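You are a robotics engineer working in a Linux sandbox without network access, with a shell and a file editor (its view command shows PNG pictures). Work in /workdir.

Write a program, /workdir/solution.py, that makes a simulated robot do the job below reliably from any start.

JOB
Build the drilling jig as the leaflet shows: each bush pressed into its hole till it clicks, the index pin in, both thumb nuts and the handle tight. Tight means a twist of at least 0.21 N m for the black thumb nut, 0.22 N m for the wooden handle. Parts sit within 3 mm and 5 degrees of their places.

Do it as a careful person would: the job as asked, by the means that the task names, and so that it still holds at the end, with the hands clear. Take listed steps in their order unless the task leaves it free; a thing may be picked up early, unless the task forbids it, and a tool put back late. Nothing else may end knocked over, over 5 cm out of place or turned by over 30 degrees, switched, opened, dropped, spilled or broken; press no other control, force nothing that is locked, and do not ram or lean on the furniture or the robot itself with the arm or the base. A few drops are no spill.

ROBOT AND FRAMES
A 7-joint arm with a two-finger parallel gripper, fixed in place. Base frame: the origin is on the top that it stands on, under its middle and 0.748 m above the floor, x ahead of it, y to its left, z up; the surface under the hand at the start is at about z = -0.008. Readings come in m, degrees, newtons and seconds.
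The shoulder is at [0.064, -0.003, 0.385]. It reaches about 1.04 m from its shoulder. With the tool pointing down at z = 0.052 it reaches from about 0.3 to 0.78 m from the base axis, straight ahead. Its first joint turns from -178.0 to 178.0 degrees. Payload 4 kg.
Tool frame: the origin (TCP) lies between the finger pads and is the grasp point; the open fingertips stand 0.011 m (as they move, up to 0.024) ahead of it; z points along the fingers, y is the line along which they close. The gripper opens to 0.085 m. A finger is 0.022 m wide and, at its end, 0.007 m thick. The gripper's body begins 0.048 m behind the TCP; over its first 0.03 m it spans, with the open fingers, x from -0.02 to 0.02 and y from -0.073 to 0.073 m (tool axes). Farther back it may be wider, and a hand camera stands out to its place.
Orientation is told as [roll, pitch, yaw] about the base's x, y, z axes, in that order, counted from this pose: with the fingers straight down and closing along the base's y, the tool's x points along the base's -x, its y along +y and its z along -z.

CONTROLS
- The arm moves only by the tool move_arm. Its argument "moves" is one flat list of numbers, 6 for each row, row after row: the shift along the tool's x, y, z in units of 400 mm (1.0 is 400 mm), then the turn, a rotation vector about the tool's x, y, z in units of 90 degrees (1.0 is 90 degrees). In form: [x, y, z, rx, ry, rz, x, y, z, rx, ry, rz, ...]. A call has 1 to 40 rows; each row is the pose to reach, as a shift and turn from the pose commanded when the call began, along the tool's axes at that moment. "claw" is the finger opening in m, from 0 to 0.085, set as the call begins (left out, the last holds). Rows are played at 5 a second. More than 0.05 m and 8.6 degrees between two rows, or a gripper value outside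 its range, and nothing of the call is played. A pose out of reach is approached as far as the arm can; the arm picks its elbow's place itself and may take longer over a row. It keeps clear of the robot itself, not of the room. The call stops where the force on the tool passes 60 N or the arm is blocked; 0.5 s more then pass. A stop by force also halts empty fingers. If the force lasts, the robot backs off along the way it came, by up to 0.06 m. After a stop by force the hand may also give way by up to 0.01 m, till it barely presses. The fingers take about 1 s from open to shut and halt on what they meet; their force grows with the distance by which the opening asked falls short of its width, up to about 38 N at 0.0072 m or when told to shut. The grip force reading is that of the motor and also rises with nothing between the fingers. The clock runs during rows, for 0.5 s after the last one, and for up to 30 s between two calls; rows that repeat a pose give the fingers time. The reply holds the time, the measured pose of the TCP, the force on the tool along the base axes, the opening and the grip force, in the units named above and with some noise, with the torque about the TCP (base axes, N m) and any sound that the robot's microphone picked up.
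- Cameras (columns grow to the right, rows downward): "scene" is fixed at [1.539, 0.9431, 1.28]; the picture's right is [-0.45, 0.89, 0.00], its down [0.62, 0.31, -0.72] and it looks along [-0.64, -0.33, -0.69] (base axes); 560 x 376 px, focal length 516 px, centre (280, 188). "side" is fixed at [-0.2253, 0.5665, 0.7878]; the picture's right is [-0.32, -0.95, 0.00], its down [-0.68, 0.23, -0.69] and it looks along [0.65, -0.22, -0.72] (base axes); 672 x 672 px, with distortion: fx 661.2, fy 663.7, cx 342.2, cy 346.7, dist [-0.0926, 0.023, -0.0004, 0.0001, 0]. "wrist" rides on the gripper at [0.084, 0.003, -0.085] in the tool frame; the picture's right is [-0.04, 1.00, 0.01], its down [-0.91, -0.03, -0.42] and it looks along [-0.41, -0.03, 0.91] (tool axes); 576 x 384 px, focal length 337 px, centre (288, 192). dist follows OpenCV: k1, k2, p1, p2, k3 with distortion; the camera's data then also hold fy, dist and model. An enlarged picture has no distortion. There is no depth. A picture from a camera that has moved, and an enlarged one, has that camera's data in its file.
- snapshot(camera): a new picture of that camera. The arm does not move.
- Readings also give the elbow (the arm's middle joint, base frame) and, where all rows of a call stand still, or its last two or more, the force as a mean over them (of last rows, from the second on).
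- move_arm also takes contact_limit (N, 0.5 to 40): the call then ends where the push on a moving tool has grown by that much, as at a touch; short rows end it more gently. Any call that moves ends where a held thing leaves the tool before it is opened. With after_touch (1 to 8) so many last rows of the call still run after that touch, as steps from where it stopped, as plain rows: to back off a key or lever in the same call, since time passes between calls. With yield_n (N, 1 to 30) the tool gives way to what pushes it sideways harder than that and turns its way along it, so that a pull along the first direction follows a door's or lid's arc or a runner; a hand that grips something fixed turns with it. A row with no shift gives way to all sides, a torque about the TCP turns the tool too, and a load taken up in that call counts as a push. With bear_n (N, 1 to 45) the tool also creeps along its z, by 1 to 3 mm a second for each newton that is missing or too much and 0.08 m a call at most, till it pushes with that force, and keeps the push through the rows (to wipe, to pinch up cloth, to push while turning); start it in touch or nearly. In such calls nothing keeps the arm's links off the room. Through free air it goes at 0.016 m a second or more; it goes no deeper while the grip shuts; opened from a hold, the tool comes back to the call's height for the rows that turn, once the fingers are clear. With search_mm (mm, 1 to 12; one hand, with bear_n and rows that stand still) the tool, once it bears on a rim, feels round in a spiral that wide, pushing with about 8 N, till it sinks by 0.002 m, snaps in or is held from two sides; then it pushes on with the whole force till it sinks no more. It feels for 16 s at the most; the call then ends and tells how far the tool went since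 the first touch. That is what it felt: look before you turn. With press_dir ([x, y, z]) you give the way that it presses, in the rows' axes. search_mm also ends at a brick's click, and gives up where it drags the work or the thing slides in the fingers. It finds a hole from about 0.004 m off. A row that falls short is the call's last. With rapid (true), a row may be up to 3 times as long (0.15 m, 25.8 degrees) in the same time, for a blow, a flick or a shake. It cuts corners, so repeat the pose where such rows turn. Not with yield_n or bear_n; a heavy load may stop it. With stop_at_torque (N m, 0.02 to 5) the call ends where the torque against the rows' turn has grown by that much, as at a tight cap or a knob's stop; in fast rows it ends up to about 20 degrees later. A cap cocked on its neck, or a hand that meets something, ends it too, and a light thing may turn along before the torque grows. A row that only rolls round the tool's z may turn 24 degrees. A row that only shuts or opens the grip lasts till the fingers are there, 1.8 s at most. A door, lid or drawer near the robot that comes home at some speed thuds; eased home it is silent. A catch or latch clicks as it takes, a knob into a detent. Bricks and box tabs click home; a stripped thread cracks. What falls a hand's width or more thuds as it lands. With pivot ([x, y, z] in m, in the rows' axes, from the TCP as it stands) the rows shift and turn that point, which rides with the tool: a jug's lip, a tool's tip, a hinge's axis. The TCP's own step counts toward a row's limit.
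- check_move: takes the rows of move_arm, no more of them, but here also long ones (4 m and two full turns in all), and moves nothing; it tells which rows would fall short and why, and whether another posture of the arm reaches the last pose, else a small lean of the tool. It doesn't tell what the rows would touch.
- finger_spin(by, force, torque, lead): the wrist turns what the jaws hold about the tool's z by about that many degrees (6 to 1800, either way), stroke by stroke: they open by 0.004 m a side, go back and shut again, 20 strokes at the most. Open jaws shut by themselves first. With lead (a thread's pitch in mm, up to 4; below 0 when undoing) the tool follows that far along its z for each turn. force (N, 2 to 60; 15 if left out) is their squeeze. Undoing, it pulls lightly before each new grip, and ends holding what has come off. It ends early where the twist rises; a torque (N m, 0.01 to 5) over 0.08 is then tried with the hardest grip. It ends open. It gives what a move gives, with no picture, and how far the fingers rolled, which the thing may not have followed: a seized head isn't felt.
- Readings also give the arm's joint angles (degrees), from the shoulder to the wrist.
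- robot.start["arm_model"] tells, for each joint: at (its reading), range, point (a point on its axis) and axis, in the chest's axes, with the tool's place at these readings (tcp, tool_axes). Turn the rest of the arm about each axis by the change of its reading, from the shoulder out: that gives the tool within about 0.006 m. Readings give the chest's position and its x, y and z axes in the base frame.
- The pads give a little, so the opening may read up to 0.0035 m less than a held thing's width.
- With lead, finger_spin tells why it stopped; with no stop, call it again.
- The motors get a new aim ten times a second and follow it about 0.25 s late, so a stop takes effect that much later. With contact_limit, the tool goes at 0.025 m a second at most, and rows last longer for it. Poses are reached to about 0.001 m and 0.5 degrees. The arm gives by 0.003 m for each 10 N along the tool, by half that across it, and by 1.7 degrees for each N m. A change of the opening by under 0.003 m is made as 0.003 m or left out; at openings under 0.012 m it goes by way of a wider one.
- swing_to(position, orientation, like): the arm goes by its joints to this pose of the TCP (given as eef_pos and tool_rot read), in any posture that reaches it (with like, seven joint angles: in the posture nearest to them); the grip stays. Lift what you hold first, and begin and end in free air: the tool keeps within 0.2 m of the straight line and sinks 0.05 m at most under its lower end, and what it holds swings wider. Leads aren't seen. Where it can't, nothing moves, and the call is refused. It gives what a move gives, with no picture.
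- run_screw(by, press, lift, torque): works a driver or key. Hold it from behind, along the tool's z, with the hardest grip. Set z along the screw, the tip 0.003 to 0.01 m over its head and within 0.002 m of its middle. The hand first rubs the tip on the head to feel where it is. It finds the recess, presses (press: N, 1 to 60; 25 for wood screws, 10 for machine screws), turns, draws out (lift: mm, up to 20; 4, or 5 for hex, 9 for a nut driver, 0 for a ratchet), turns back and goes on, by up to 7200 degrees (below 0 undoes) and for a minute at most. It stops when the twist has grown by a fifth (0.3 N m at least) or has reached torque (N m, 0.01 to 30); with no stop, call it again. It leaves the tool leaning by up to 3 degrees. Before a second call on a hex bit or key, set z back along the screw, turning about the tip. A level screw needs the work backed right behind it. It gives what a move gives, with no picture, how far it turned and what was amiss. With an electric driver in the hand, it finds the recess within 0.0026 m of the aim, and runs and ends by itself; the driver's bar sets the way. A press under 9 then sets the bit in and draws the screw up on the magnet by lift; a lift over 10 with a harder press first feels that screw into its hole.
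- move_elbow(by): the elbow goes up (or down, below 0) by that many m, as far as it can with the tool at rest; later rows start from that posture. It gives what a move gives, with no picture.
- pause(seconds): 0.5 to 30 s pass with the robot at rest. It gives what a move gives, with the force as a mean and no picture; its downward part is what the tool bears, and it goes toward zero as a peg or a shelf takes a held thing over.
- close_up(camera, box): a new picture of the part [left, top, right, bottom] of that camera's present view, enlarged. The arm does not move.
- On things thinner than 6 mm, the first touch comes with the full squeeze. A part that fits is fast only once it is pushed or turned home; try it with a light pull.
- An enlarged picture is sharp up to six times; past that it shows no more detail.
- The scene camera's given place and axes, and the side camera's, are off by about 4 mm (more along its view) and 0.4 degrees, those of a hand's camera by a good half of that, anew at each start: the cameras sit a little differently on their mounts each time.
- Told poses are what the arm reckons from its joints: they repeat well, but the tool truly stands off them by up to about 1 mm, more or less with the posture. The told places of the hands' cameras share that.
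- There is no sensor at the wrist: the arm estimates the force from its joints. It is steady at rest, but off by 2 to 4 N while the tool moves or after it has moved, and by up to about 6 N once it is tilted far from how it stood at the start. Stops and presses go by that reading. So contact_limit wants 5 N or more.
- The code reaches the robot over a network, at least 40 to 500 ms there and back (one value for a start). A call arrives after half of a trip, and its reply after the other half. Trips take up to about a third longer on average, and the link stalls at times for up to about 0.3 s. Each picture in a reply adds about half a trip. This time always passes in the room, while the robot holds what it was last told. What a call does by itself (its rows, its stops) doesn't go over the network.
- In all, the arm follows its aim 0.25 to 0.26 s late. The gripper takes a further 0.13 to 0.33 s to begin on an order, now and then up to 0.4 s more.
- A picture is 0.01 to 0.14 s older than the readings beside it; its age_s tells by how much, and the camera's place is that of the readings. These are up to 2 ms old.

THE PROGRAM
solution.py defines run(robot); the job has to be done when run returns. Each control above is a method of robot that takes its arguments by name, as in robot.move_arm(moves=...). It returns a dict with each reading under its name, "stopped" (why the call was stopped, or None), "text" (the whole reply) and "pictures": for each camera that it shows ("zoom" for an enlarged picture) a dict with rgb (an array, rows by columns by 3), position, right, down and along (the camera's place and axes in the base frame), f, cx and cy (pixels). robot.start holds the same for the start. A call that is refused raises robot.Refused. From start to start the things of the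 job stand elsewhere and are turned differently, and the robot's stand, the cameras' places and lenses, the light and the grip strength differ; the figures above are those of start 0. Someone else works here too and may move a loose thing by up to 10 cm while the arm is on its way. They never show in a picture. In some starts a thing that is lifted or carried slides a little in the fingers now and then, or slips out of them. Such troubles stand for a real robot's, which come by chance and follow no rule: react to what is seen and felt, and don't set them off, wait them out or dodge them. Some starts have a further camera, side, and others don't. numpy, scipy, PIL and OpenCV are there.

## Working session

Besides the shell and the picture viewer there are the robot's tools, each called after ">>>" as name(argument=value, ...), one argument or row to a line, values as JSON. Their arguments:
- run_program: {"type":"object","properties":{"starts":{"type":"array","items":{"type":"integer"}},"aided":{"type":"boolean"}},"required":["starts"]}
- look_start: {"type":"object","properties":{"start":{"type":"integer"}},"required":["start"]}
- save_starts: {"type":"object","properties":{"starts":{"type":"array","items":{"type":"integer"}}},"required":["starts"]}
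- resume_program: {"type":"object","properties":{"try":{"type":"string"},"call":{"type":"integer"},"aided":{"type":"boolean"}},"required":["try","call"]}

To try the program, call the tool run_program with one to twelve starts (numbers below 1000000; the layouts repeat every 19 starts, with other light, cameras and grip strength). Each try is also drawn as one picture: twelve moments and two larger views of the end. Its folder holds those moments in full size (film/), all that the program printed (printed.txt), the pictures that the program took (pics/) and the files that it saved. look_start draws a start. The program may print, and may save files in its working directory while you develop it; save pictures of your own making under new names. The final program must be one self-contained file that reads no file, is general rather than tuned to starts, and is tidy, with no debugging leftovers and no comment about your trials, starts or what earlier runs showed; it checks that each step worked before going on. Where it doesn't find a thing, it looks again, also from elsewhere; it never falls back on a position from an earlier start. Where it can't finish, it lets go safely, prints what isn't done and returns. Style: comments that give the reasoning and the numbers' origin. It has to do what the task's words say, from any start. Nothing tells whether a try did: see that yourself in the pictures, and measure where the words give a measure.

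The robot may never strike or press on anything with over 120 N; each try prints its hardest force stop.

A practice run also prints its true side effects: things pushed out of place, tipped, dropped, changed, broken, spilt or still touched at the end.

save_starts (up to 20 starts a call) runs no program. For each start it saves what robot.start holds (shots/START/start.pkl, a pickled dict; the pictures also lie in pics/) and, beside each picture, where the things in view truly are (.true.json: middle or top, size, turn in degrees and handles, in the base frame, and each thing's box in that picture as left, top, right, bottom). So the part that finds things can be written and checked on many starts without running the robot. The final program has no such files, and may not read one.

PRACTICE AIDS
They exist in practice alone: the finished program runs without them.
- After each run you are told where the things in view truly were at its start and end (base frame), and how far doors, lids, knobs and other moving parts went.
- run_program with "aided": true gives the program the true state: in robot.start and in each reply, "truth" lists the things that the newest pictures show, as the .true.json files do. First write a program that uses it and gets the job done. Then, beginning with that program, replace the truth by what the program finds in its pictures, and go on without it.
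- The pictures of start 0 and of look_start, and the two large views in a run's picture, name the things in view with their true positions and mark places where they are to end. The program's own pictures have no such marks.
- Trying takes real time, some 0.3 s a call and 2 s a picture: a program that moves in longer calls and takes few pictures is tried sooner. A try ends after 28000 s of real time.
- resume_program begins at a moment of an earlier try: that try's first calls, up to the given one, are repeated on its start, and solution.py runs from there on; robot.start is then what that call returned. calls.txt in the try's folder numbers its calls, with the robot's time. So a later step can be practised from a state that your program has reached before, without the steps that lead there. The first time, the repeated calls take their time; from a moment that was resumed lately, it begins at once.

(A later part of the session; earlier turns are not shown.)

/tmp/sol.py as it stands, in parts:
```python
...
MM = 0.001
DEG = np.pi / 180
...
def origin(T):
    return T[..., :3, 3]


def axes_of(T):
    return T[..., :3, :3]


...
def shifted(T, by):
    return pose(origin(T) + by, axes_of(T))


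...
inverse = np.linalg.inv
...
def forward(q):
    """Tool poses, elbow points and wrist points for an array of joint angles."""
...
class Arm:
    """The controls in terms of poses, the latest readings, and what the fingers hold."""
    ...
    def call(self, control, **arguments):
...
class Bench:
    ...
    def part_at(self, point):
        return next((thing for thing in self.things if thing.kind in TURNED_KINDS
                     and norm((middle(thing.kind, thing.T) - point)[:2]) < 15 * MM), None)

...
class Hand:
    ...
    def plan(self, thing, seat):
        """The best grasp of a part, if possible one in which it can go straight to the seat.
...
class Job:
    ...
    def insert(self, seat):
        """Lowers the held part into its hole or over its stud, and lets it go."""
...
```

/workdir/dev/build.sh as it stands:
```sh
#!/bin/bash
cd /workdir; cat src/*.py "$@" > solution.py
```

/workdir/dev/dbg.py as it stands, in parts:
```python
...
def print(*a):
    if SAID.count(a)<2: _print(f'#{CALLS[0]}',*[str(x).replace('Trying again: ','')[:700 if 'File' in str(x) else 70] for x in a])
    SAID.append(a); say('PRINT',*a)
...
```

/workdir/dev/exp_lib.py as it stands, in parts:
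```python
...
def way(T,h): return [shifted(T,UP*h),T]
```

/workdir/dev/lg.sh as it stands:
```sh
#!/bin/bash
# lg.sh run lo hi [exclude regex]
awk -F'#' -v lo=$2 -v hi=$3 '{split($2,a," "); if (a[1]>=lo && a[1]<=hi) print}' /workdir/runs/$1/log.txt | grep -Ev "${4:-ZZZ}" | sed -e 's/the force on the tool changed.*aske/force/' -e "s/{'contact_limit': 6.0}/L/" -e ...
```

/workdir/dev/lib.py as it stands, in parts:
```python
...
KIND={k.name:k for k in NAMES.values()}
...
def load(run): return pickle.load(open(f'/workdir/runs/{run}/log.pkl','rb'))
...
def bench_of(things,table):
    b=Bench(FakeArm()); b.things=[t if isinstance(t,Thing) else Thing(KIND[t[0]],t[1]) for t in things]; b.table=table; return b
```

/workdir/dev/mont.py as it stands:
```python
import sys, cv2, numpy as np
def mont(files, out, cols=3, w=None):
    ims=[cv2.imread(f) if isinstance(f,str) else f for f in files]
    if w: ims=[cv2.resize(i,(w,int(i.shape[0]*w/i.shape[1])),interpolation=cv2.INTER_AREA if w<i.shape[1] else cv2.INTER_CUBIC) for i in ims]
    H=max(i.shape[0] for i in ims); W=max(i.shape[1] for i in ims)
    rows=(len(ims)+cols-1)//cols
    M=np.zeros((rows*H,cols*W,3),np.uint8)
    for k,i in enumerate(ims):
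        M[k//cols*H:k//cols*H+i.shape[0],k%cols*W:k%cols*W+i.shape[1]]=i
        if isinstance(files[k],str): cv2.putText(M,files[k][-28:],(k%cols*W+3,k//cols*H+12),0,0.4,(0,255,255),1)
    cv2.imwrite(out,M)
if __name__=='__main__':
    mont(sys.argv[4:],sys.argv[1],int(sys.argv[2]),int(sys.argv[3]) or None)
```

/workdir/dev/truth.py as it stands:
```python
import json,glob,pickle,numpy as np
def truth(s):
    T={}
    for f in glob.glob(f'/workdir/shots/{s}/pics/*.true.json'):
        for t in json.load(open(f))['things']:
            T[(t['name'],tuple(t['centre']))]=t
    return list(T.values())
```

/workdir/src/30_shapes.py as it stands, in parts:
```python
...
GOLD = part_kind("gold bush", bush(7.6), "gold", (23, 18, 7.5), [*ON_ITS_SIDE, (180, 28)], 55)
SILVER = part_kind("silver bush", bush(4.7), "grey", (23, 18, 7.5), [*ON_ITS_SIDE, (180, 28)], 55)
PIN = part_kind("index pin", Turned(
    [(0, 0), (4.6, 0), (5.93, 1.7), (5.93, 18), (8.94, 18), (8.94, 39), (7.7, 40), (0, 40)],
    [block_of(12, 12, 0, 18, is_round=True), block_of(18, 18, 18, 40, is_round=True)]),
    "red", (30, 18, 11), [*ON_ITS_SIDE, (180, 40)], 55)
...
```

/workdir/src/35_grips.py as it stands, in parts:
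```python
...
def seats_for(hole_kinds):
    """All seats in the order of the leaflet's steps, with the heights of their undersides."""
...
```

```bash
cd /workdir && dev/lg.sh 014_start2 0 130 "identify.*None|find_flat" | head -150
```

```text
 1.2 #2 calibrate()
 4.5 #4 view([ 124. -416.5 0. ], 0.56, (10, 0, 20))
 7.3 #6 feel_table()
 7.3 #6 inspect(<jig plate [ 170.5 -551. -3.6] t0.0 y-46.1>)
 7.3 #6 view([ 170.5 -551. 8.4], 0.3, (15, 25, 5, 35), of=<jig plate [ 170.5 -551. -3.6] t0.0 y-46.1>)
 12.3 #8 track pic2 Asse d [ 0.58 -0.51 0.1 ] -0.03 share 0.81
 12.3 #9 track pic3 Asse d [ 0.07 -0.04 -0.04] -0.02 share 0.83
 12.3 #9 track pic3 Flat d [ 1.09 0.54 -0.93] -0.02 share 1.00
 12.3 #9 = <jig plate [ 171.1 -551.6 -3.5] t0.0 y-46.2> [1.0s]
 23.9 #12 . move_arm L [ 171.2 -551.7 44.8] F [-1.1, 0.9, -0.1] Tz 0.25 w 0.0 stopped in row 22: the force on the tool changed by as much as was ask 
 23.9 #12 read_leaflet()
 23.9 #12 view([ 353.1 -416.5 87.4], 0.42, (35, 25, 15, 5), [-10. 8. 25. 42. 59. 76. 93.], <leaflet [ 289.2 -420.2 -3.2] t0.0 y-48.1>)
 32.6 #18 track pic4 Flat d [ 0.66 -0.08 1.37] -0.04 share 0.99
 32.6 #19 = (index pin, gold bush, gold bush, silver bush, silver bush, silver bush, silver bush, gold bush) [0.3s]
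 32.6 #19 view([ 218.9 -436.3 -3.2], 0.42, (20, 30, 10, -15))
 35.4 #21 track pic6 Flat d [-0.04 0.17 0.41] 0.07 share 0.99
 35.4 #21 track pic6 Asse d [ 0.1 0.1 -0.31] 0.06 share 0.90
 35.4 #21 track pic6 Flat d [-0.5 -0.57 -0.92] 0.03 share 0.99
 35.4 #22 identify(pic7, [ 71.6 -328.4 -3.2], all, -) = (gold bush, [ 79. -343.6 5.7] t90.0 y116.6, 0.9696) [1.3s]
 35.4 #23 identify(pic8, [ 25.4 -259.8 -3.2], all, -) = (silver bush, [ 40.5 -257.6 5.8] t90.0 y-178.7, 0.9124) [1.4s]
 35.4 #25 identify(pic10, [ 151.4 -335.4 -3.2], all, -) = (silver bush, [ 144.2 -348. 5.8] t90.0 y59.9, 0.8757) [1.4s]
 35.4 #26 identify(pic11, [ 193.4 -399.8 -3.2], all, -) = (silver bush, [ 206. -392.2 5.8] t90.0 y-150.9, 0.8751) [1.3s]
 35.4 #26 view([ 231.1 -469.8 -3.2], 0.42, (20, 30, 10, -15))
 49.4 #28 track pic12 Flat d [ 0.29 -0.74 -0.14] 0.03 share 1.00
 49.4 #28 track pic12 Asse d [ 0.07 -0.65 -0.29] -0.01 share 0.88
 49.4 #28 track pic12 Flat d [ 0.08 -0.67 -0.07] 0.05 share 1.00
 49.4 #28 track pic12 Flat d [ 0.81 -0.91 -0.71] -0.09 share 1.00
 49.4 #29 identify(pic13, [ -7.1 -569.5 -3.2], all, -) = (gold bush, [ -4.2 -584.3 5.8] t90.0 y105.5, 0.9427) [1.5s]
 49.4 #30 identify(pic14, [ 480.1 -577.9 -3.2], all, -) = (spacer, [ 490.7 -576.4 -3.2] t0.0 y-1.0, 0.9605) [1.3s]
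 49.4 #31 identify(pic15, [ 34.9 -590.5 -3.2], all, -) = (spacer, [ 32. -592.9 -3.2] t0.0 y-1.3, 0.9626) [1.5s]
 49.4 #32 view([ 142.2 -225.5 -3.2], 0.42, (20, 30, 10, -15))
 61.5 #34 view([ 474.6 -279.5 -3.2], 0.42, (20, 30, 10, -15))
 65.5 #37 identify(pic19, [ 317.6 -110.5 -3.2], all, -) = (silver bush, [ 337. -117.6 24.8] t180.0 y-180.0, 0.4636) [1.5s]
 65.5 #38 identify(pic20, [ 398.8 -193.1 -3.2], all, -) = (silver bush, [ 396.3 -179.1 5.8] t90.0 y-132.2, 0.5487) [1.3s]
 65.5 #39 identify(pic21, [ 352.6 -148.3 -3.2], all, -) = (silver bush, [ 363.3 -150.5 5.8] t90.0 y-135.8, 0.5419) [1.3s]
 65.5 #40 identify(pic22, [232.2 -26.5 -3.2], all, -) = (silver bush, [255.6 -40. 5.8] t90.0 y-132.6, 0.4916) [1.4s]
 65.5 #41 identify(pic23, [257.4 -50.3 -3.2], all, -) = (silver bush, [276.8 -60.5 5.7] t90.0 y-137.6, 0.5414) [1.2s]
 65.5 #42 identify(pic24, [198.6 5.7 -3.2], all, -) = (thumb nut, [214.7 -27.3 11.3] t90.0 y47.8, 0.6846) [1.6s]
 65.5 #42 view([ -77.7 -480.7 -3.2], 0.42, (20, 30, 10, -15))
 82.3 #45 track pic25 Asse d [0.23 0.69 0.08] 0.04 share 0.92
 82.3 #45 track pic25 Flat d [ 0.58 0.94 -0.33] 0.05 share 0.99
 82.3 #45 track pic25 Flat d [ 0.37 1.02 -0.52] 0.03 share 0.99
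 82.3 #46 identify(pic26, [ -46.8 -610.4 -3.2], all, -) = (gold bush, [ -33. -618. 5.7] t90.0 y146.5, 0.9953) [1.3s]
 82.3 #47 identify(pic27, [ 69.4 -642.6 -3.2], all, -) = (silver bush, [ 76.8 -631.1 5.8] t90.0 y-104.2, 0.9866) [1.4s]
 82.3 #48 identify(pic28, [-200.8 -337.4 -3.2], all, -) = (index pin, [-198.6 -348.6 -3.2] t0.0 y-4.0, 0.9529) [1.1s]
 82.3 #49 view([ 323.6 -723.5 -3.2], 0.42, (20, 30, 10, -15))
 98.0 #52 track pic30 Flat d [-0.3 -0. -0.37] -0.12 share 1.00
 98.0 #53 identify(pic31, [ 377.8 -734.1 -3.2], all, -) = (handle, [ 380.5 -757.2 8.4] t79.0 y72.1, 0.9809) [1.5s]
 98.0 #54 identify(pic32, [ 313.4 -748.1 -3.2], all, -) = (thumb nut, [ 317.2 -755.6 -3.2] t0.0 y-2.6, 0.9826) [1.3s]
 98.0 #54 view([ -16.4 -766.2 -3.2], 0.42, (20, 30, 10, -15))
 105.3 #57 identify(pic34, [ 155.1 -707.8 -3.2], all, -) = (thumb nut, [ 161.3 -711.5 -3.3] t0.0 y0.0, 0.983) [1.2s]
 105.3 #57 assemble(the gold bush in hole 2)
 105.3 #57 take(<gold bush [ 79. -343.6 5.7] t90.0 y116.6>, the gold bush in hole 2)
 105.3 #57 inspect(<gold bush [ 79. -343.6 5.7] t90.0 y116.6>)
 105.3 #57 view([ 72.7 -331.1 5.7], 0.22, (30, 20, 40, 10, -15, 50, -30), of=<gold bush [ 79. -343.6 5.7] t90.0 y116.6>)
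 113.2 #60 identify(pic35, [ 72.7 -331.1 -3.3], all, -) = (gold bush, [ 79.6 -343.6 5.7] t90.0 y116.5, 0.9935) [1.4s]
 113.2 #61 = <gold bush [ 79.6 -343.6 5.7] t90.0 y116.5> [1.6s]
 113.2 #61 plan(<gold bush [ 79.6 -343.6 5.7] t90.0 y116.5>, the gold bush in hole 2) = grasp 16.5 lean 50 o42 w18 hold [ 8.7 -0. 36. ] t140.0 y180.0 [0.3s]
 129.4 #67 track pic37 Turn d [ 0.09 -0.44 -0.05] 0.07 share 0.93
 136.8 #72 . move_arm L [ 62.5 -317.4 21.8] F [0.2, -0.3, 1.3] Tz 0.16 w 0.0425 
 140.1 #74 = True [2.1s]
 140.1 #74 insert(the gold bush in hole 2)
 140.1 #75 track_in_hand pic38 ndar d [ 0.77 0.14 -0.57] [-0. -0.02 0. ] share 0.53
 140.1 #75 PRINT Trying again: the gold bush is not seen where it was in the fingers.
 140.1 #75 assemble(the gold bush in hole 2)
 140.1 #75 put_down(the gold bush in hole 2)
 140.1 #75 plan(<gold bush [ -73.7 -469.5 5.8] t90.0 y150.0>, the gold bush in hole 2) = grasp 11.8 lean 40 o30 w18 hold [-12.5 -0. 34.1] t130.0 y0.0 [0.3s]
 140.1 #75 ROUTE 3 maxz 0.11 off 0.01 len 0.3 direct 0.21 dq 66
 150.1 #79 . move_arm L [-101.3 -452.9 29.9] F [-1.2, 0.1, 1.1] Tz 0.19 w 0.0205 
 152.1 #80 . move_arm L [-101.6 -453.7 22. ] F [-1.5, 1.1, 2.0] Tz 0.23 w 0.0205 
 153.4 #81 take(<gold bush [ -73.7 -469.5 5.8] t90.0 y150.0>, the gold bush in hole 2)
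 153.4 #81 inspect(<gold bush [ -73.7 -469.5 5.8] t90.0 y150.0>)
 153.4 #81 view([ -85.8 -462.5 5.8], 0.22, (30, 20, 40, 10, -15, 50, -30), of=<gold bush [ -73.7 -469.5 5.8] t90.0 y150.0>)
 169.2 #89 identify(pic39, [ -85.8 -462.5 -3.2], all, -) = (gold bush, [ -77.9 -474.9 5.8] t90.0 y125.9, 0.9904) [1.4s]
 169.2 #90 track pic40 Flat d [ 0.29 -0.02 0.44] -0.0 share 1.00
 169.2 #90 = <gold bush [ -77.9 -474.9 5.8] t90.0 y125.9> [1.9s]
 169.2 #90 plan(<gold bush [ -77.9 -474.9 5.8] t90.0 y125.9>, the gold bush in hole 2) = grasp 11.7 lean 45 o30 w18 hold [10.6 -0. 35.2] t135.0 y-180.0 [0.2s]
 183.8 #96 track pic41 Turn d [-0.09 -0.25 -0.09] -0.41 share 0.97
 191.2 #101 . move_arm L [ -97.1 -448.8 23.3] F [0.1, 0.4, 1.7] Tz 0.3 w 0.0302 
 194.3 #103 = True [2.4s]
 194.3 #103 insert(the gold bush in hole 2)
 194.3 #104 track_in_hand pic42 ndar d [-0.07 -0.07 -0.2 ] [-0.02 0.03 0.02] share 0.93
 194.3 #104 ROUTE 3 maxz 0.16 off 0.11 len 0.53 direct 0.21 dq 131
 197.2 #105 . swing_to {} [ -96.5 -448.5 148.7] F [-0.8, 1.5, 0.6] Tz 0.09 w 0.0 the held thing left the tool; the commanded pose is now the measured o {'heard': 'thud'}
 197.2 #105 PRINT Trying again: the gold bush slipped out of the fingers.
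 197.2 #105 assemble(the gold bush in hole 2)
 197.2 #105 view([ -96.5 -448.5 -3.2], 0.42, (20, 30, 10, -15))
 208.3 #110 track pic43 Asse d [-0.39 0.26 0.43] -0.0 share 0.92
 208.3 #110 track pic43 Flat d [-0.35 0.18 -0.49] 0.02 share 1.00
 208.3 #111 identify(pic44, [-176.9 -352.1 -3.2], all, -) = (gold bush, [-182.1 -348.2 24.8] t180.0 y180.0, 0.981) [1.3s]
 208.3 #114 identify(pic47, [ -64.4 -323.7 17.5], all, -) = (gold bush, [ -77.1 -330.7 26.5] t90.0 y-26.6, 0.4329) [1.2s]
 208.3 #116 identify(pic49, [ -4.2 -397.9 17.5], all, -) = (handle, [ -11.9 -405.8 29.3] t79.0 y-67.4, 0.433) [1.3s]
 208.3 #116 take(<gold bush [ -4.2 -584.3 5.8] t90.0 y105.5>, the gold bush in hole 2)
 208.3 #116 inspect(<gold bush [ -4.2 -584.3 5.8] t90.0 y105.5>)
 208.3 #116 view([ -8. -570.8 5.8], 0.22, (30, 20, 40, 10, -15, 50, -30), of=<gold bush [ -4.2 -584.3 5.8] t90.0 y105.5>)
 224.7 #118 identify(pic50, [ -8. -570.8 -3.2], all, -) = (gold bush, [ -4.2 -583.5 5.7] t90.0 y105.7, 0.9533) [1.2s]
 224.7 #119 track pic51 Asse d [ 0.53 0.05 -0.44] -0.07 share 0.97
 224.7 #119 = <gold bush [ -4.2 -583.5 5.7] t90.0 y105.7> [1.8s]
 224.7 #119 plan(<gold bush [ -4.2 -583.5 5.7] t90.0 y105.7>, the gold bush in hole 2) = grasp 10.8 lean 45 o42 w18 hold [10.6 0. 35.2] t135.0 y-180.0 [0.3s]
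 239.2 #125 track pic52 Turn d [-0.47 -0.19 -0.12] -0.1 share 0.95
 246.6 #130 . move_arm L [ -14.3 -553. 22.6] F [0.2, 1.1, 1.4] Tz 0.05 w 0.0425 
```

```bash
cd /workdir && dev/lg.sh 014_start4 270 400 "identify.*None|find_flat|track pic.*(Flat|Asse)" | head -90; sed -n '300,318p' runs/014_start4/calls.txt | cut -c1-250
```

```text
 432.2 #270 . move_arm L [536.1 166.8 52.8] F [-0.5, -0.6, 0.2] Tz 0.13 w 0.0 stopped in row 17: the force on the tool changed by as much as was ask 
 432.2 #270 = 0.001194 [0.3s]
 432.2 #270 press(the silver bush in hole 4)
 434.3 #272 . move_arm {} [536.6 167. 52.7] F [-4.1, -2.0, 11.8] Tz 0.14 w 0.0 
 435.2 #273 . move_arm {} [536.7 167.2 52.7] F [-6.1, -2.7, 17.8] Tz 0.15 w 0.0 
 436.2 #274 . move_arm {} [536.8 167.1 52.6] F [-8.1, -3.4, 23.7] Tz 0.15 w 0.0 
 437.2 #275 . move_arm {} [536.9 167.2 52.5] F [-10.0, -4.1, 29.5] Tz 0.15 w 0.0 
 438.2 #276 . move_arm {} [536.2 166.9 51.6] F [-11.3, -3.9, 33.1] Tz 0.12 w 0.0 {'heard': 'snap'}
 439.3 #277 . pause {'seconds': 0.5} [536.3 166.9 51.6] F [-11.2, -3.9, 33.1] Tz 0.12 w 0.0 
 442.3 #279 . move_arm L [536.2 167.7 51.8] F [-0.4, 0.5, 0.0] Tz 0.15 w 0.0 stopped in row 6: force 
 442.3 #279 = 0.0001939 [0.0s]
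 442.3 #279 assemble(the silver bush in hole 5)
 442.3 #279 take(<silver bush [747.6 216.8 0.5] t90.0 y-73.3>, the silver bush in hole 5)
 442.3 #279 inspect(<silver bush [747.6 216.8 0.5] t90.0 y-73.3>)
 442.3 #279 view([751.6 203.4 0.5], 0.22, (30, 20, 40, 10, -15, 50, -30), of=<silver bush [747.6 216.8 0.5] t90.0 y-73.3>)
 451.1 #284 identify(pic73, [751.6 203.4 -8.5], all, -) = (silver bush, [749.8 219. 0.5] t90.0 y-73.4, 0.9848) [1.1s]
 451.1 #285 = <silver bush [749.8 219. 0.5] t90.0 y-73.4> [1.5s]
 451.1 #285 plan(<silver bush [749.8 219. 0.5] t90.0 y-73.4>, the silver bush in hole 5) = grasp 17.1 lean 35 o42 w18 hold [14.4 0. 32.8] t125.0 y180.0 [0.2s]
 467.4 #291 track pic75 Turn d [-0.46 0.98 0.03] 0.04 share 0.98
 473.8 #296 . move_arm L [755. 189.8 18.7] F [-0.7, -1.9, 0.3] Tz 0.19 w 0.0425 
 476.7 #298 PRINT Trying again: the fingers did not shut squarely on the silver bush.
 476.7 #298 assemble(the silver bush in hole 5)
 476.7 #298 take(<silver bush [861.9 264.8 0.5] t90.0 y126.9>, the silver bush in hole 5)
 476.7 #298 inspect(<silver bush [861.9 264.8 0.5] t90.0 y126.9>)
 476.7 #298 view([853.4 276. 0.5], 0.22, (30, 20, 40, 10, -15, 50, -30), of=<silver bush [861.9 264.8 0.5] t90.0 y126.9>)
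 484.4 #303 identify(pic76, [853.4 276. -8.5], all, -) = (silver bush, [863.9 268.2 0.5] t90.0 y126.5, 0.9786) [1.2s]
 484.4 #304 = <silver bush [863.9 268.2 0.5] t90.0 y126.5> [1.4s]
 484.4 #304 plan(<silver bush [863.9 268.2 0.5] t90.0 y126.5>, the silver bush in hole 5) = grasp 15.8 lean 45 o42 w18 hold [10.6 -0. 35.2] t135.0 y-180.0 [0.2s]
 503.9 #311 track pic78 Turn d [0.98 0.66 0.07] 0.13 share 0.99
 507.5 #315 PRINT Trying again: the arm did not get to its place.
 507.5 #315 assemble(the silver bush in hole 5)
 507.5 #315 take(<silver bush [933.6 317.6 0.5] t90.0 y-175.0>, the silver bush in hole 5)
 507.5 #315 inspect(<silver bush [933.6 317.6 0.5] t90.0 y-175.0>)
 507.5 #315 view([919.7 316.3 0.5], 0.22, (30, 20, 40, 10, -15, 50, -30), of=<silver bush [933.6 317.6 0.5] t90.0 y-175.0>)
 512.0 #318 identify(pic79, [919.7 316.3 -8.5], all, -) = (silver bush, [934.9 318.3 0.5] t90.0 y-174.9, 0.9149) [1.2s]
 512.0 #319 = <silver bush [934.9 318.3 0.5] t90.0 y-174.9> [1.4s]
 512.0 #319 plan(<silver bush [934.9 318.3 0.5] t90.0 y-174.9>, the silver bush in hole 5) = grasp 10.5 lean 45 o42 w18 hold [10.6 0. 35.2] t135.0 y-180.0 [0.2s]
 517.1 #322 track pic81 Turn d [ 0.25 -3.29 -0.01] -3.09 share 0.68
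 523.5 #327 . move_arm L [902.6 312.9 17.8] F [-1.6, 0.9, 0.7] Tz -0.02 w 0.0421 
 526.5 #329 = True [1.8s]
 526.5 #329 insert(the silver bush in hole 5)
 526.5 #330 track_in_hand pic82 ndar d [-0.07 0.03 -0.1 ] [-0. 0.03 0. ] share 0.87
 526.5 #330 ROUTE 3 maxz 0.22 off 0.02 len 0.72 direct 0.41 dq 103
 537.0 #335 track_in_hand pic83 ndar d [-0.07 0. 0.16] [-0. 0.11 0. ] share 0.86
 543.1 #341 . move_arm L [522.8 158.8 42.4] F [-0.6, 1.5, -0.5] Tz 0.2 w 0.018 
 543.1 #341 LETGO silver bush along,across,up [-0.31 0. 10.37] cam slant 71 F [-1. -1.27]
 544.3 #342 feel(the silver bush in hole 5)
 557.5 #349 . move_arm L [514. 144.4 52.9] F [0.2, -0.8, 0.4] Tz 0.11 w 0.0 stopped in row 19: the force on the tool changed by as much as was ask 
 557.5 #349 = 0.001268 [0.3s]
 557.5 #349 press(the silver bush in hole 5)
 559.5 #351 . move_arm {} [514.3 144.3 52.7] F [-2.9, -2.5, 12.4] Tz 0.14 w 0.0 
 560.4 #352 . move_arm {} [514.3 144.3 52.6] F [-4.6, -3.1, 18.5] Tz 0.15 w 0.0 
 561.4 #353 . move_arm {} [514.3 144.4 52.5] F [-6.3, -3.7, 24.6] Tz 0.14 w 0.0 
 562.4 #354 . move_arm {} [513.8 144.1 51.7] F [-8.6, -3.2, 29.2] Tz 0.09 w 0.0 {'heard': 'snap'}
 563.5 #355 . pause {'seconds': 0.5} [513.8 144.1 51.7] F [-8.4, -3.1, 28.9] Tz 0.1 w 0.0 
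 566.3 #357 . move_arm L [514.4 144.4 51.7] F [0.6, -0.3, 1.5] Tz 0.15 w 0.0 stopped in row 5: force 
 566.3 #357 = 6.786e-05 [0.0s]
 566.3 #357 assemble(the silver bush in hole 6)
 566.3 #357 take(<silver bush [749.3 220. 0.5] t90.0 y-73.4>, the silver bush in hole 6)
 566.3 #357 inspect(<silver bush [749.3 220. 0.5] t90.0 y-73.4>)
 566.3 #357 view([753.3 206.6 0.5], 0.22, (30, 20, 40, 10, -15, 50, -30), of=<silver bush [749.3 220. 0.5] t90.0 y-73.4>)
 576.5 #362 identify(pic86, [753.3 206.6 -8.5], all, -) = (silver bush, [756.8 221.3 0.5] t90.0 y-73.0, 0.9676) [1.2s]
 576.5 #363 = <silver bush [756.8 221.3 0.5] t90.0 y-73.0> [1.6s]
 576.5 #363 plan(<silver bush [756.8 221.3 0.5] t90.0 y-73.0>, the silver bush in hole 6) = grasp 18.2 lean 35 o42 w18 hold [14.4 0. 32.8] t125.0 y-180.0 [0.2s]
 593.4 #369 track pic88 Turn d [-0.59 0.56 0.01] 0.08 share 0.98
 599.8 #374 . move_arm L [761.6 192.1 19.9] F [-1.1, -0.8, 0.0] Tz 0.12 w 0.0425 
 602.6 #376 PRINT Trying again: the fingers did not shut squarely on the silver bush.
 602.6 #376 assemble(the silver bush in hole 6)
 602.6 #376 take(<silver bush [864.9 268.9 0.6] t90.0 y126.6>, the silver bush in hole 6)
 602.6 #376 inspect(<silver bush [864.9 268.9 0.6] t90.0 y126.6>)
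 602.6 #376 view([856.6 280.1 0.6], 0.22, (30, 20, 40, 10, -15, 50, -30), of=<silver bush [864.9 268.9 0.6] t90.0 y126.6>)
 610.2 #381 identify(pic89, [856.6 280.1 -8.4], all, -) = (silver bush, [863.8 268.2 0.6] t90.0 y126.4, 0.9396) [1.2s]
 610.2 #382 = <silver bush [863.8 268.2 0.6] t90.0 y126.4> [1.4s]
 610.2 #382 plan(<silver bush [863.8 268.2 0.6] t90.0 y126.4>, the silver bush in hole 6) = grasp 15.8 lean 45 o42 w18 hold [10.6 0. 35.2] t135.0 y-180.0 [0.2s]
 629.9 #389 track pic91 Turn d [1.17 0.53 0.09] 0.26 share 0.98
 636.5 #394 . move_arm L [843.2 292.5 18.6] F [-1.3, 1.9, 0.3] Tz -0.07 w 0.0421 
 639.4 #396 PRINT Trying again: the fingers did not shut squarely on the silver bush.
 639.4 #396 assemble(the silver bush in hole 6)
 639.4 #396 take(<silver bush [756.2 221.8 0.5] t90.0 y-72.9>, the silver bush in hole 6)
 639.4 #396 inspect(<silver bush [756.2 221.8 0.5] t90.0 y-72.9>)
 639.4 #396 view([760.3 208.4 0.5], 0.22, (30, 20, 40, 10, -15, 50, -30), of=<silver bush [756.2 221.8 0.5] t90.0 y-72.9>)
300 480.4 s swing_to
301 482.8 s swing_to
302 484.4 s move_arm
303 484.5 s close_up
304 485.9 s close_up
305 487.8 s move_arm
306 491.6 s swing_to
307 495.4 s swing_to
308 498.2 s swing_to
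309 501.0 s swing_to
310 503.9 s swing_to
311 504.0 s close_up
312 504.9 s move_arm
313 505.8 s move_arm
314 506.6 s move_arm
315 507.5 s move_arm
316 510.4 s swing_to
317 512.0 s move_arm
318 512.1 s close_up
```

```bash
cd /workdir && cat dev/ev_plan.py; cat > /tmp/a.py <<'E'
import sys; sys.path.insert(0,'/workdir/dev')
from lib import *
W={}
for run in sorted(os.listdir('/workdir/runs')):
    if run[:3] not in('013','014'): continue
    for d in load(run)['pics']:
        if d['who']=='check_hold': W.setdefault(d['load'][0],[]).append(round(d['width']*1e3,1))
for k,v in W.items(): print(k,KIND[k].grip_width,np.unique(v,return_counts=True))
E
python /tmp/a.py
```

```text
"""offline: plan every pick of every layout from the true poses"""
import os; os.environ['OMP_NUM_THREADS']=os.environ['OPENBLAS_NUM_THREADS']='1'
import sys; sys.path.insert(0,'/workdir/dev')
from lib import *
from multiprocessing import Pool
def one(s):
    th,table=layout(s); b=bench_of(th,table); h=Hand(b); seats=seats_for([PIN,GOLD,GOLD]+[SILVER]*4+[GOLD]); out=[]; t=time.time()
    if not b.all(LEAFLET): b.things.append(Thing(LEAFLET,pose((-3,0,0))))
    for seat in seats:
        if not b.all(seat.kind): out.append('?'); continue
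        thing=b.all(seat.kind)[0]; g=h.plan(thing,seat); b.forget(thing)
        sk=np.arccos(np.clip((g.way[-1]@g.hold)[:3,2]@thing.T[:3,2],-1,1))/DEG
        out.append(f"{seat.kind.name[:2]}{g.cost:.0f}/{lean_of(g.way[-1])/DEG:.0f}"+(f'/o{(g.opening-g.width)*1e3:.0f}' if g.opening-g.width<.02 else '')+(f'/s{sk:.0f}' if sk>3 else '')+('/E' if g.width!=seat.kind.grip_width else '')+(f'@{norm((origin(thing.T)-SHOULDER)[:2]):.2f}' if g.cost>30 else ''))
        seat.filled=seat.done=True; b.jig=jig_shape(seats)
    return f'{s} [{time.time()-t:.0f}s] '+' '.join(out)
if __name__=='__main__':
    for r in Pool(2).imap(one,[int(a) for a in sys.argv[1:]] or range(19)): print(r,flush=True)
gold bush 0.018000000000000002 (array([17.5, 17.6, 17.7, 17.8, 17.9, 18. , 18.1, 20.3, 20.5]), array([ 3,  8,  9,  1, 14, 31, 27,  1,  1]))
silver bush 0.018000000000000002 (array([17.5, 17.6, 17.7, 17.8, 17.9, 18. , 18.1, 20.5]), array([ 4, 16, 12, 11, 26, 35, 29,  1]))
index pin 0.018000000000000002 (array([17.5, 17.6, 17.7, 17.8, 17.9, 18. , 18.1]), array([ 2, 30,  3,  7,  6,  4, 14]))
fence 0.036000000000000004 (array([35.9, 36. ]), array([10, 13]))
spacer 0.026000000000000002 (array([23.9, 24. , 24.1, 24.2, 25.2, 25.5, 25.6, 25.9, 26. ]), array([8, 6, 4, 4, 6, 7, 5, 4, 4]))
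thumb nut 0.029500000000000002 (array([27.5, 27.7, 28. , 28.7, 28.8, 28.9, 29.1, 29.2, 29.3, 29.5, 29.6, 29.9, 30. ]), array([ 5,  4,  1,  2,  2,  4,  2,  9,  2,  2, 15,  2,  4]))
handle 0.04 (array([39.4, 39.5, 39.6, 39.7, 39.8, 40. ]), array([ 1,  2, 11,  6,  1,  2]))
```

```bash
cd /workdir && cat > /tmp/a.py <<'E'
import sys; sys.path.insert(0,'/workdir/dev')
from lib import *
P=load('014_start4')['pics']
for i,d in enumerate(P):
    if d['who']=='take' and 70<i<110:
        b=bench_of(d['things'],d['table']); h=Hand(b); th=b.part_at(d['point'])
        seats=seats_for([PIN,GOLD,GOLD]+[SILVER]*4+[GOLD]); b.arm.q=P[i-1]['q']
        g=h.plan(th,seats[4])
        print(i,d['call'],np.round(d['q']/DEG),(origin(d['tool'])-origin(g.way[0]))*1e3,(origin(forward(d['q'])[0])-origin(d['tool']))*1e3,round(g.cost,1))
E
python /tmp/a.py; grep -n "^#\|arm did not" runs/014_start4/printed.txt | head -20
```

```text
75 291 [ -5.  77. -18.  48. -22.  53.  96.] [-0.328  0.06   0.105] [ 0.339 -0.434  0.042] 16.8
78 311 [ 37.  87.  15.  26.  32.  52. -84.] [-0.026 -0.102 -0.685] [-0.112 -1.095  0.226] 15.8
81 322 [ 25.  83.  -0.  36.  41.  22. -53.] [ 0.227  0.193 -0.53 ] [ 0.655 -0.806  0.96 ] 10.5
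88 369 [  1.  77.  -2.  45. -39.  59. 102.] [ 0.051 -0.284  0.903] [-0.136  0.312 -0.541] 17.9
91 389 [ 37.  88.  15.  25.  33.  53. -84.] [0.313 0.131 0.265] [ 0.093 -0.653  0.127] 15.8
94 408 [ -4.  78. -17.  44. -22.  56.  95.] [-0.019  0.355  0.364] [0.123 0.164 0.421] 17.7
97 428 [ 37.  87.  16.  26.  32.  51. -83.] [ 0.354  0.206 -0.224] [ 0.043 -0.738  0.015] 15.8
100 443 [ -4.  77. -17.  46. -23.  54.  95.] [-0.298  0.57  -0.406] [ 0.543 -0.508 -0.331] 17.7
103 463 [ 37.  87.  15.  26.  33.  51. -84.] [ 0.414  0.225 -0.781] [-0.246 -0.077 -0.049] 15.8
106 482 [ -4.  77. -17.  47. -23.  53.  94.] [-0.4   -0.145 -0.254] [ 0.578 -0.293 -0.457] 18.0
109 499 [  32.   89.  -18.   27. -103.  -58.   82.] [ 0.528  0.482 -0.012] [-0.87  -0.173 -0.31 ] 15.8
1:#298 the fingers did not shut squarely on the silver bush.
2:#315 the arm did not get to its place.
3:#376 the fingers did not shut squarely on the silver bush.
4:#432 the arm did not get to its place.
5:#507 the silver bush is not seen where it was in the fingers.
6:#722 Giving up: the fingers did not shut squarely on the silver bush.
7:#724 Not done: the silver bush in hole 7, the index pin in hole 1, the fenc
8:#724 real 831 cpu 111 pics 148
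```

```bash
cd /workdir && cat > dev/t_settle.py <<'E'

def run(robot):
    np.set_printoptions(suppress=True, precision=2)
    arm=Arm(robot)
    T=shifted(arm.T,np.array([1.0,0.76,0.75])*MM)
    for k in range(7):
        step = inverse(arm.T) @ T
        twist = Rotation.from_matrix(axes_of(step)).as_rotvec()
        r=arm.call('move_arm',moves=np.r_[origin(step)/.4,twist/(90*DEG)].tolist())
        print(origin(arm.T-T)*1e3,Rotation.from_matrix(axes_of(inverse(T)@arm.T)).as_rotvec()/DEG,arm.q/DEG, r['text'][-200:] if k==1 else '')
E
dev/build.sh dev/t_settle.py
```

```text
(no output)
```

>>> resume_program(
  try="014_start4",
  call=311,
)

```text
start 4: the program ran to its end; ended at 512 s after 9 calls; force stops 0; side effects: none; picture: runs/015_start4/film.png
truly, at the start (base frame, m): jig plate middle [0.55, 0.131, 0.023], turned -135.0 degrees; red index pin middle [0.521, 0.385, 0.012], turned -156.0 degrees; beech fence middle [0.628, 0.056, 0.001], turned -139.0 degrees; aluminium spacer middle [0.247, -0.147, -0.004], turned -72.0 degrees; aluminium spacer middle [0.344, 0.018, -0.004], turned -3.0 degrees; gold drill bush middle [0.731, 0.507, 0.001], turned 116.0 degrees; gold drill bush middle [0.365, 0.154, 0.001], turned -24.0 degrees; silver drill bush middle [0.754, 0.206, 0.001], turned 107.0 degrees; silver drill bush middle [0.856, 0.28, 0.001], turned -53.0 degrees; silver drill bush middle [0.515, 0.243, 0.001], turned -131.0 degrees; silver drill bush middle [0.921, 0.317, 0.001], turned 5.0 degrees; gold drill bush middle [0.525, 0.477, 0.001], turned 134.0 degrees; black thumb nut middle [0.506, -0.088, 0.001], turned 175.0 degrees; black thumb nut middle [0.468, -0.165, 0.001], turned 85.0 degrees; wooden handle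 middle [0.414, -0.06, 0.01], turned -104.0 degrees; leaflet middle [0.727, -0.059, 0.124], turned -134.0 degrees
truly, at the end (base frame, m): jig plate middle [0.55, 0.131, 0.023], turned -135.0 degrees; red index pin middle [0.521, 0.385, 0.012], turned -156.0 degrees; beech fence middle [0.628, 0.056, 0.001], turned -139.0 degrees; aluminium spacer middle [0.247, -0.147, -0.004], turned -72.0 degrees; aluminium spacer middle [0.344, 0.018, -0.004], turned -3.0 degrees; gold drill bush middle [0.446, 0.076, 0.014], turned 79.0 degrees; gold drill bush middle [0.582, 0.212, 0.014], turned -65.0 degrees; silver drill bush middle [0.757, 0.207, 0.001], turned 16.0 degrees; silver drill bush middle [0.856, 0.28, 0.001], turned -53.0 degrees; silver drill bush middle [0.537, 0.167, 0.014], turned 165.0 degrees; silver drill bush middle [0.921, 0.317, 0.001], turned 5.0 degrees; gold drill bush middle [0.559, 0.189, 0.014], turned 168.0 degrees; black thumb nut middle [0.506, -0.088, 0.001], turned 175.0 degrees; black thumb nut middle [0.468, -0.165, 0.001], turned 85.0 degrees; wooden handle middle [0.414, -0.06, 0.01], turned -104.0 degrees; drilled block middle [0.691, 0.348, 0.003], turned -134.0 degrees
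[ 0.4  -0.76 -0.35] [0. 0. 0.] [ 36.7  87.7  15.6  24.9  32.4  52.7 -83.7] 
[-0.2   0.84  0.05] [0. 0. 0.] [ 36.8  87.8  15.6  24.7  32.4  52.8 -83.7] 8, -83.7]
elbow: [0.4, 0.2469, 0.3988]
joints allow a turn about the tool's z of: [100.0, -260.0]
chest position: [-0.0, 0.0001, 0.3848]
chest axes: [[1.0, 0.0, 0.0], [0.0, 1.0, 0.0], [0.0, 0.0, 1.0]]
[ 0.4  -0.56  0.05] [0. 0. 0.] [ 36.7  87.7  15.7  25.   32.4  52.6 -83.7] 
[-0.3   1.14  0.75] [0. 0. 0.] [ 36.8  87.7  15.6  24.8  32.4  52.8 -83.7] 
[ 0.2  -0.26 -0.65] [0. 0. 0.] [ 36.7  87.7  15.7  25.   32.4  52.6 -83.7] 
[-0.1  -0.26  0.65] [0.1 0.  0. ] [ 36.7  87.6  15.7  25.2  32.4  52.5 -83.7] 
[ 0.1  -0.56 -0.75] [0. 0. 0.] [ 36.7  87.7  15.7  25.   32.4  52.6 -83.7]
```

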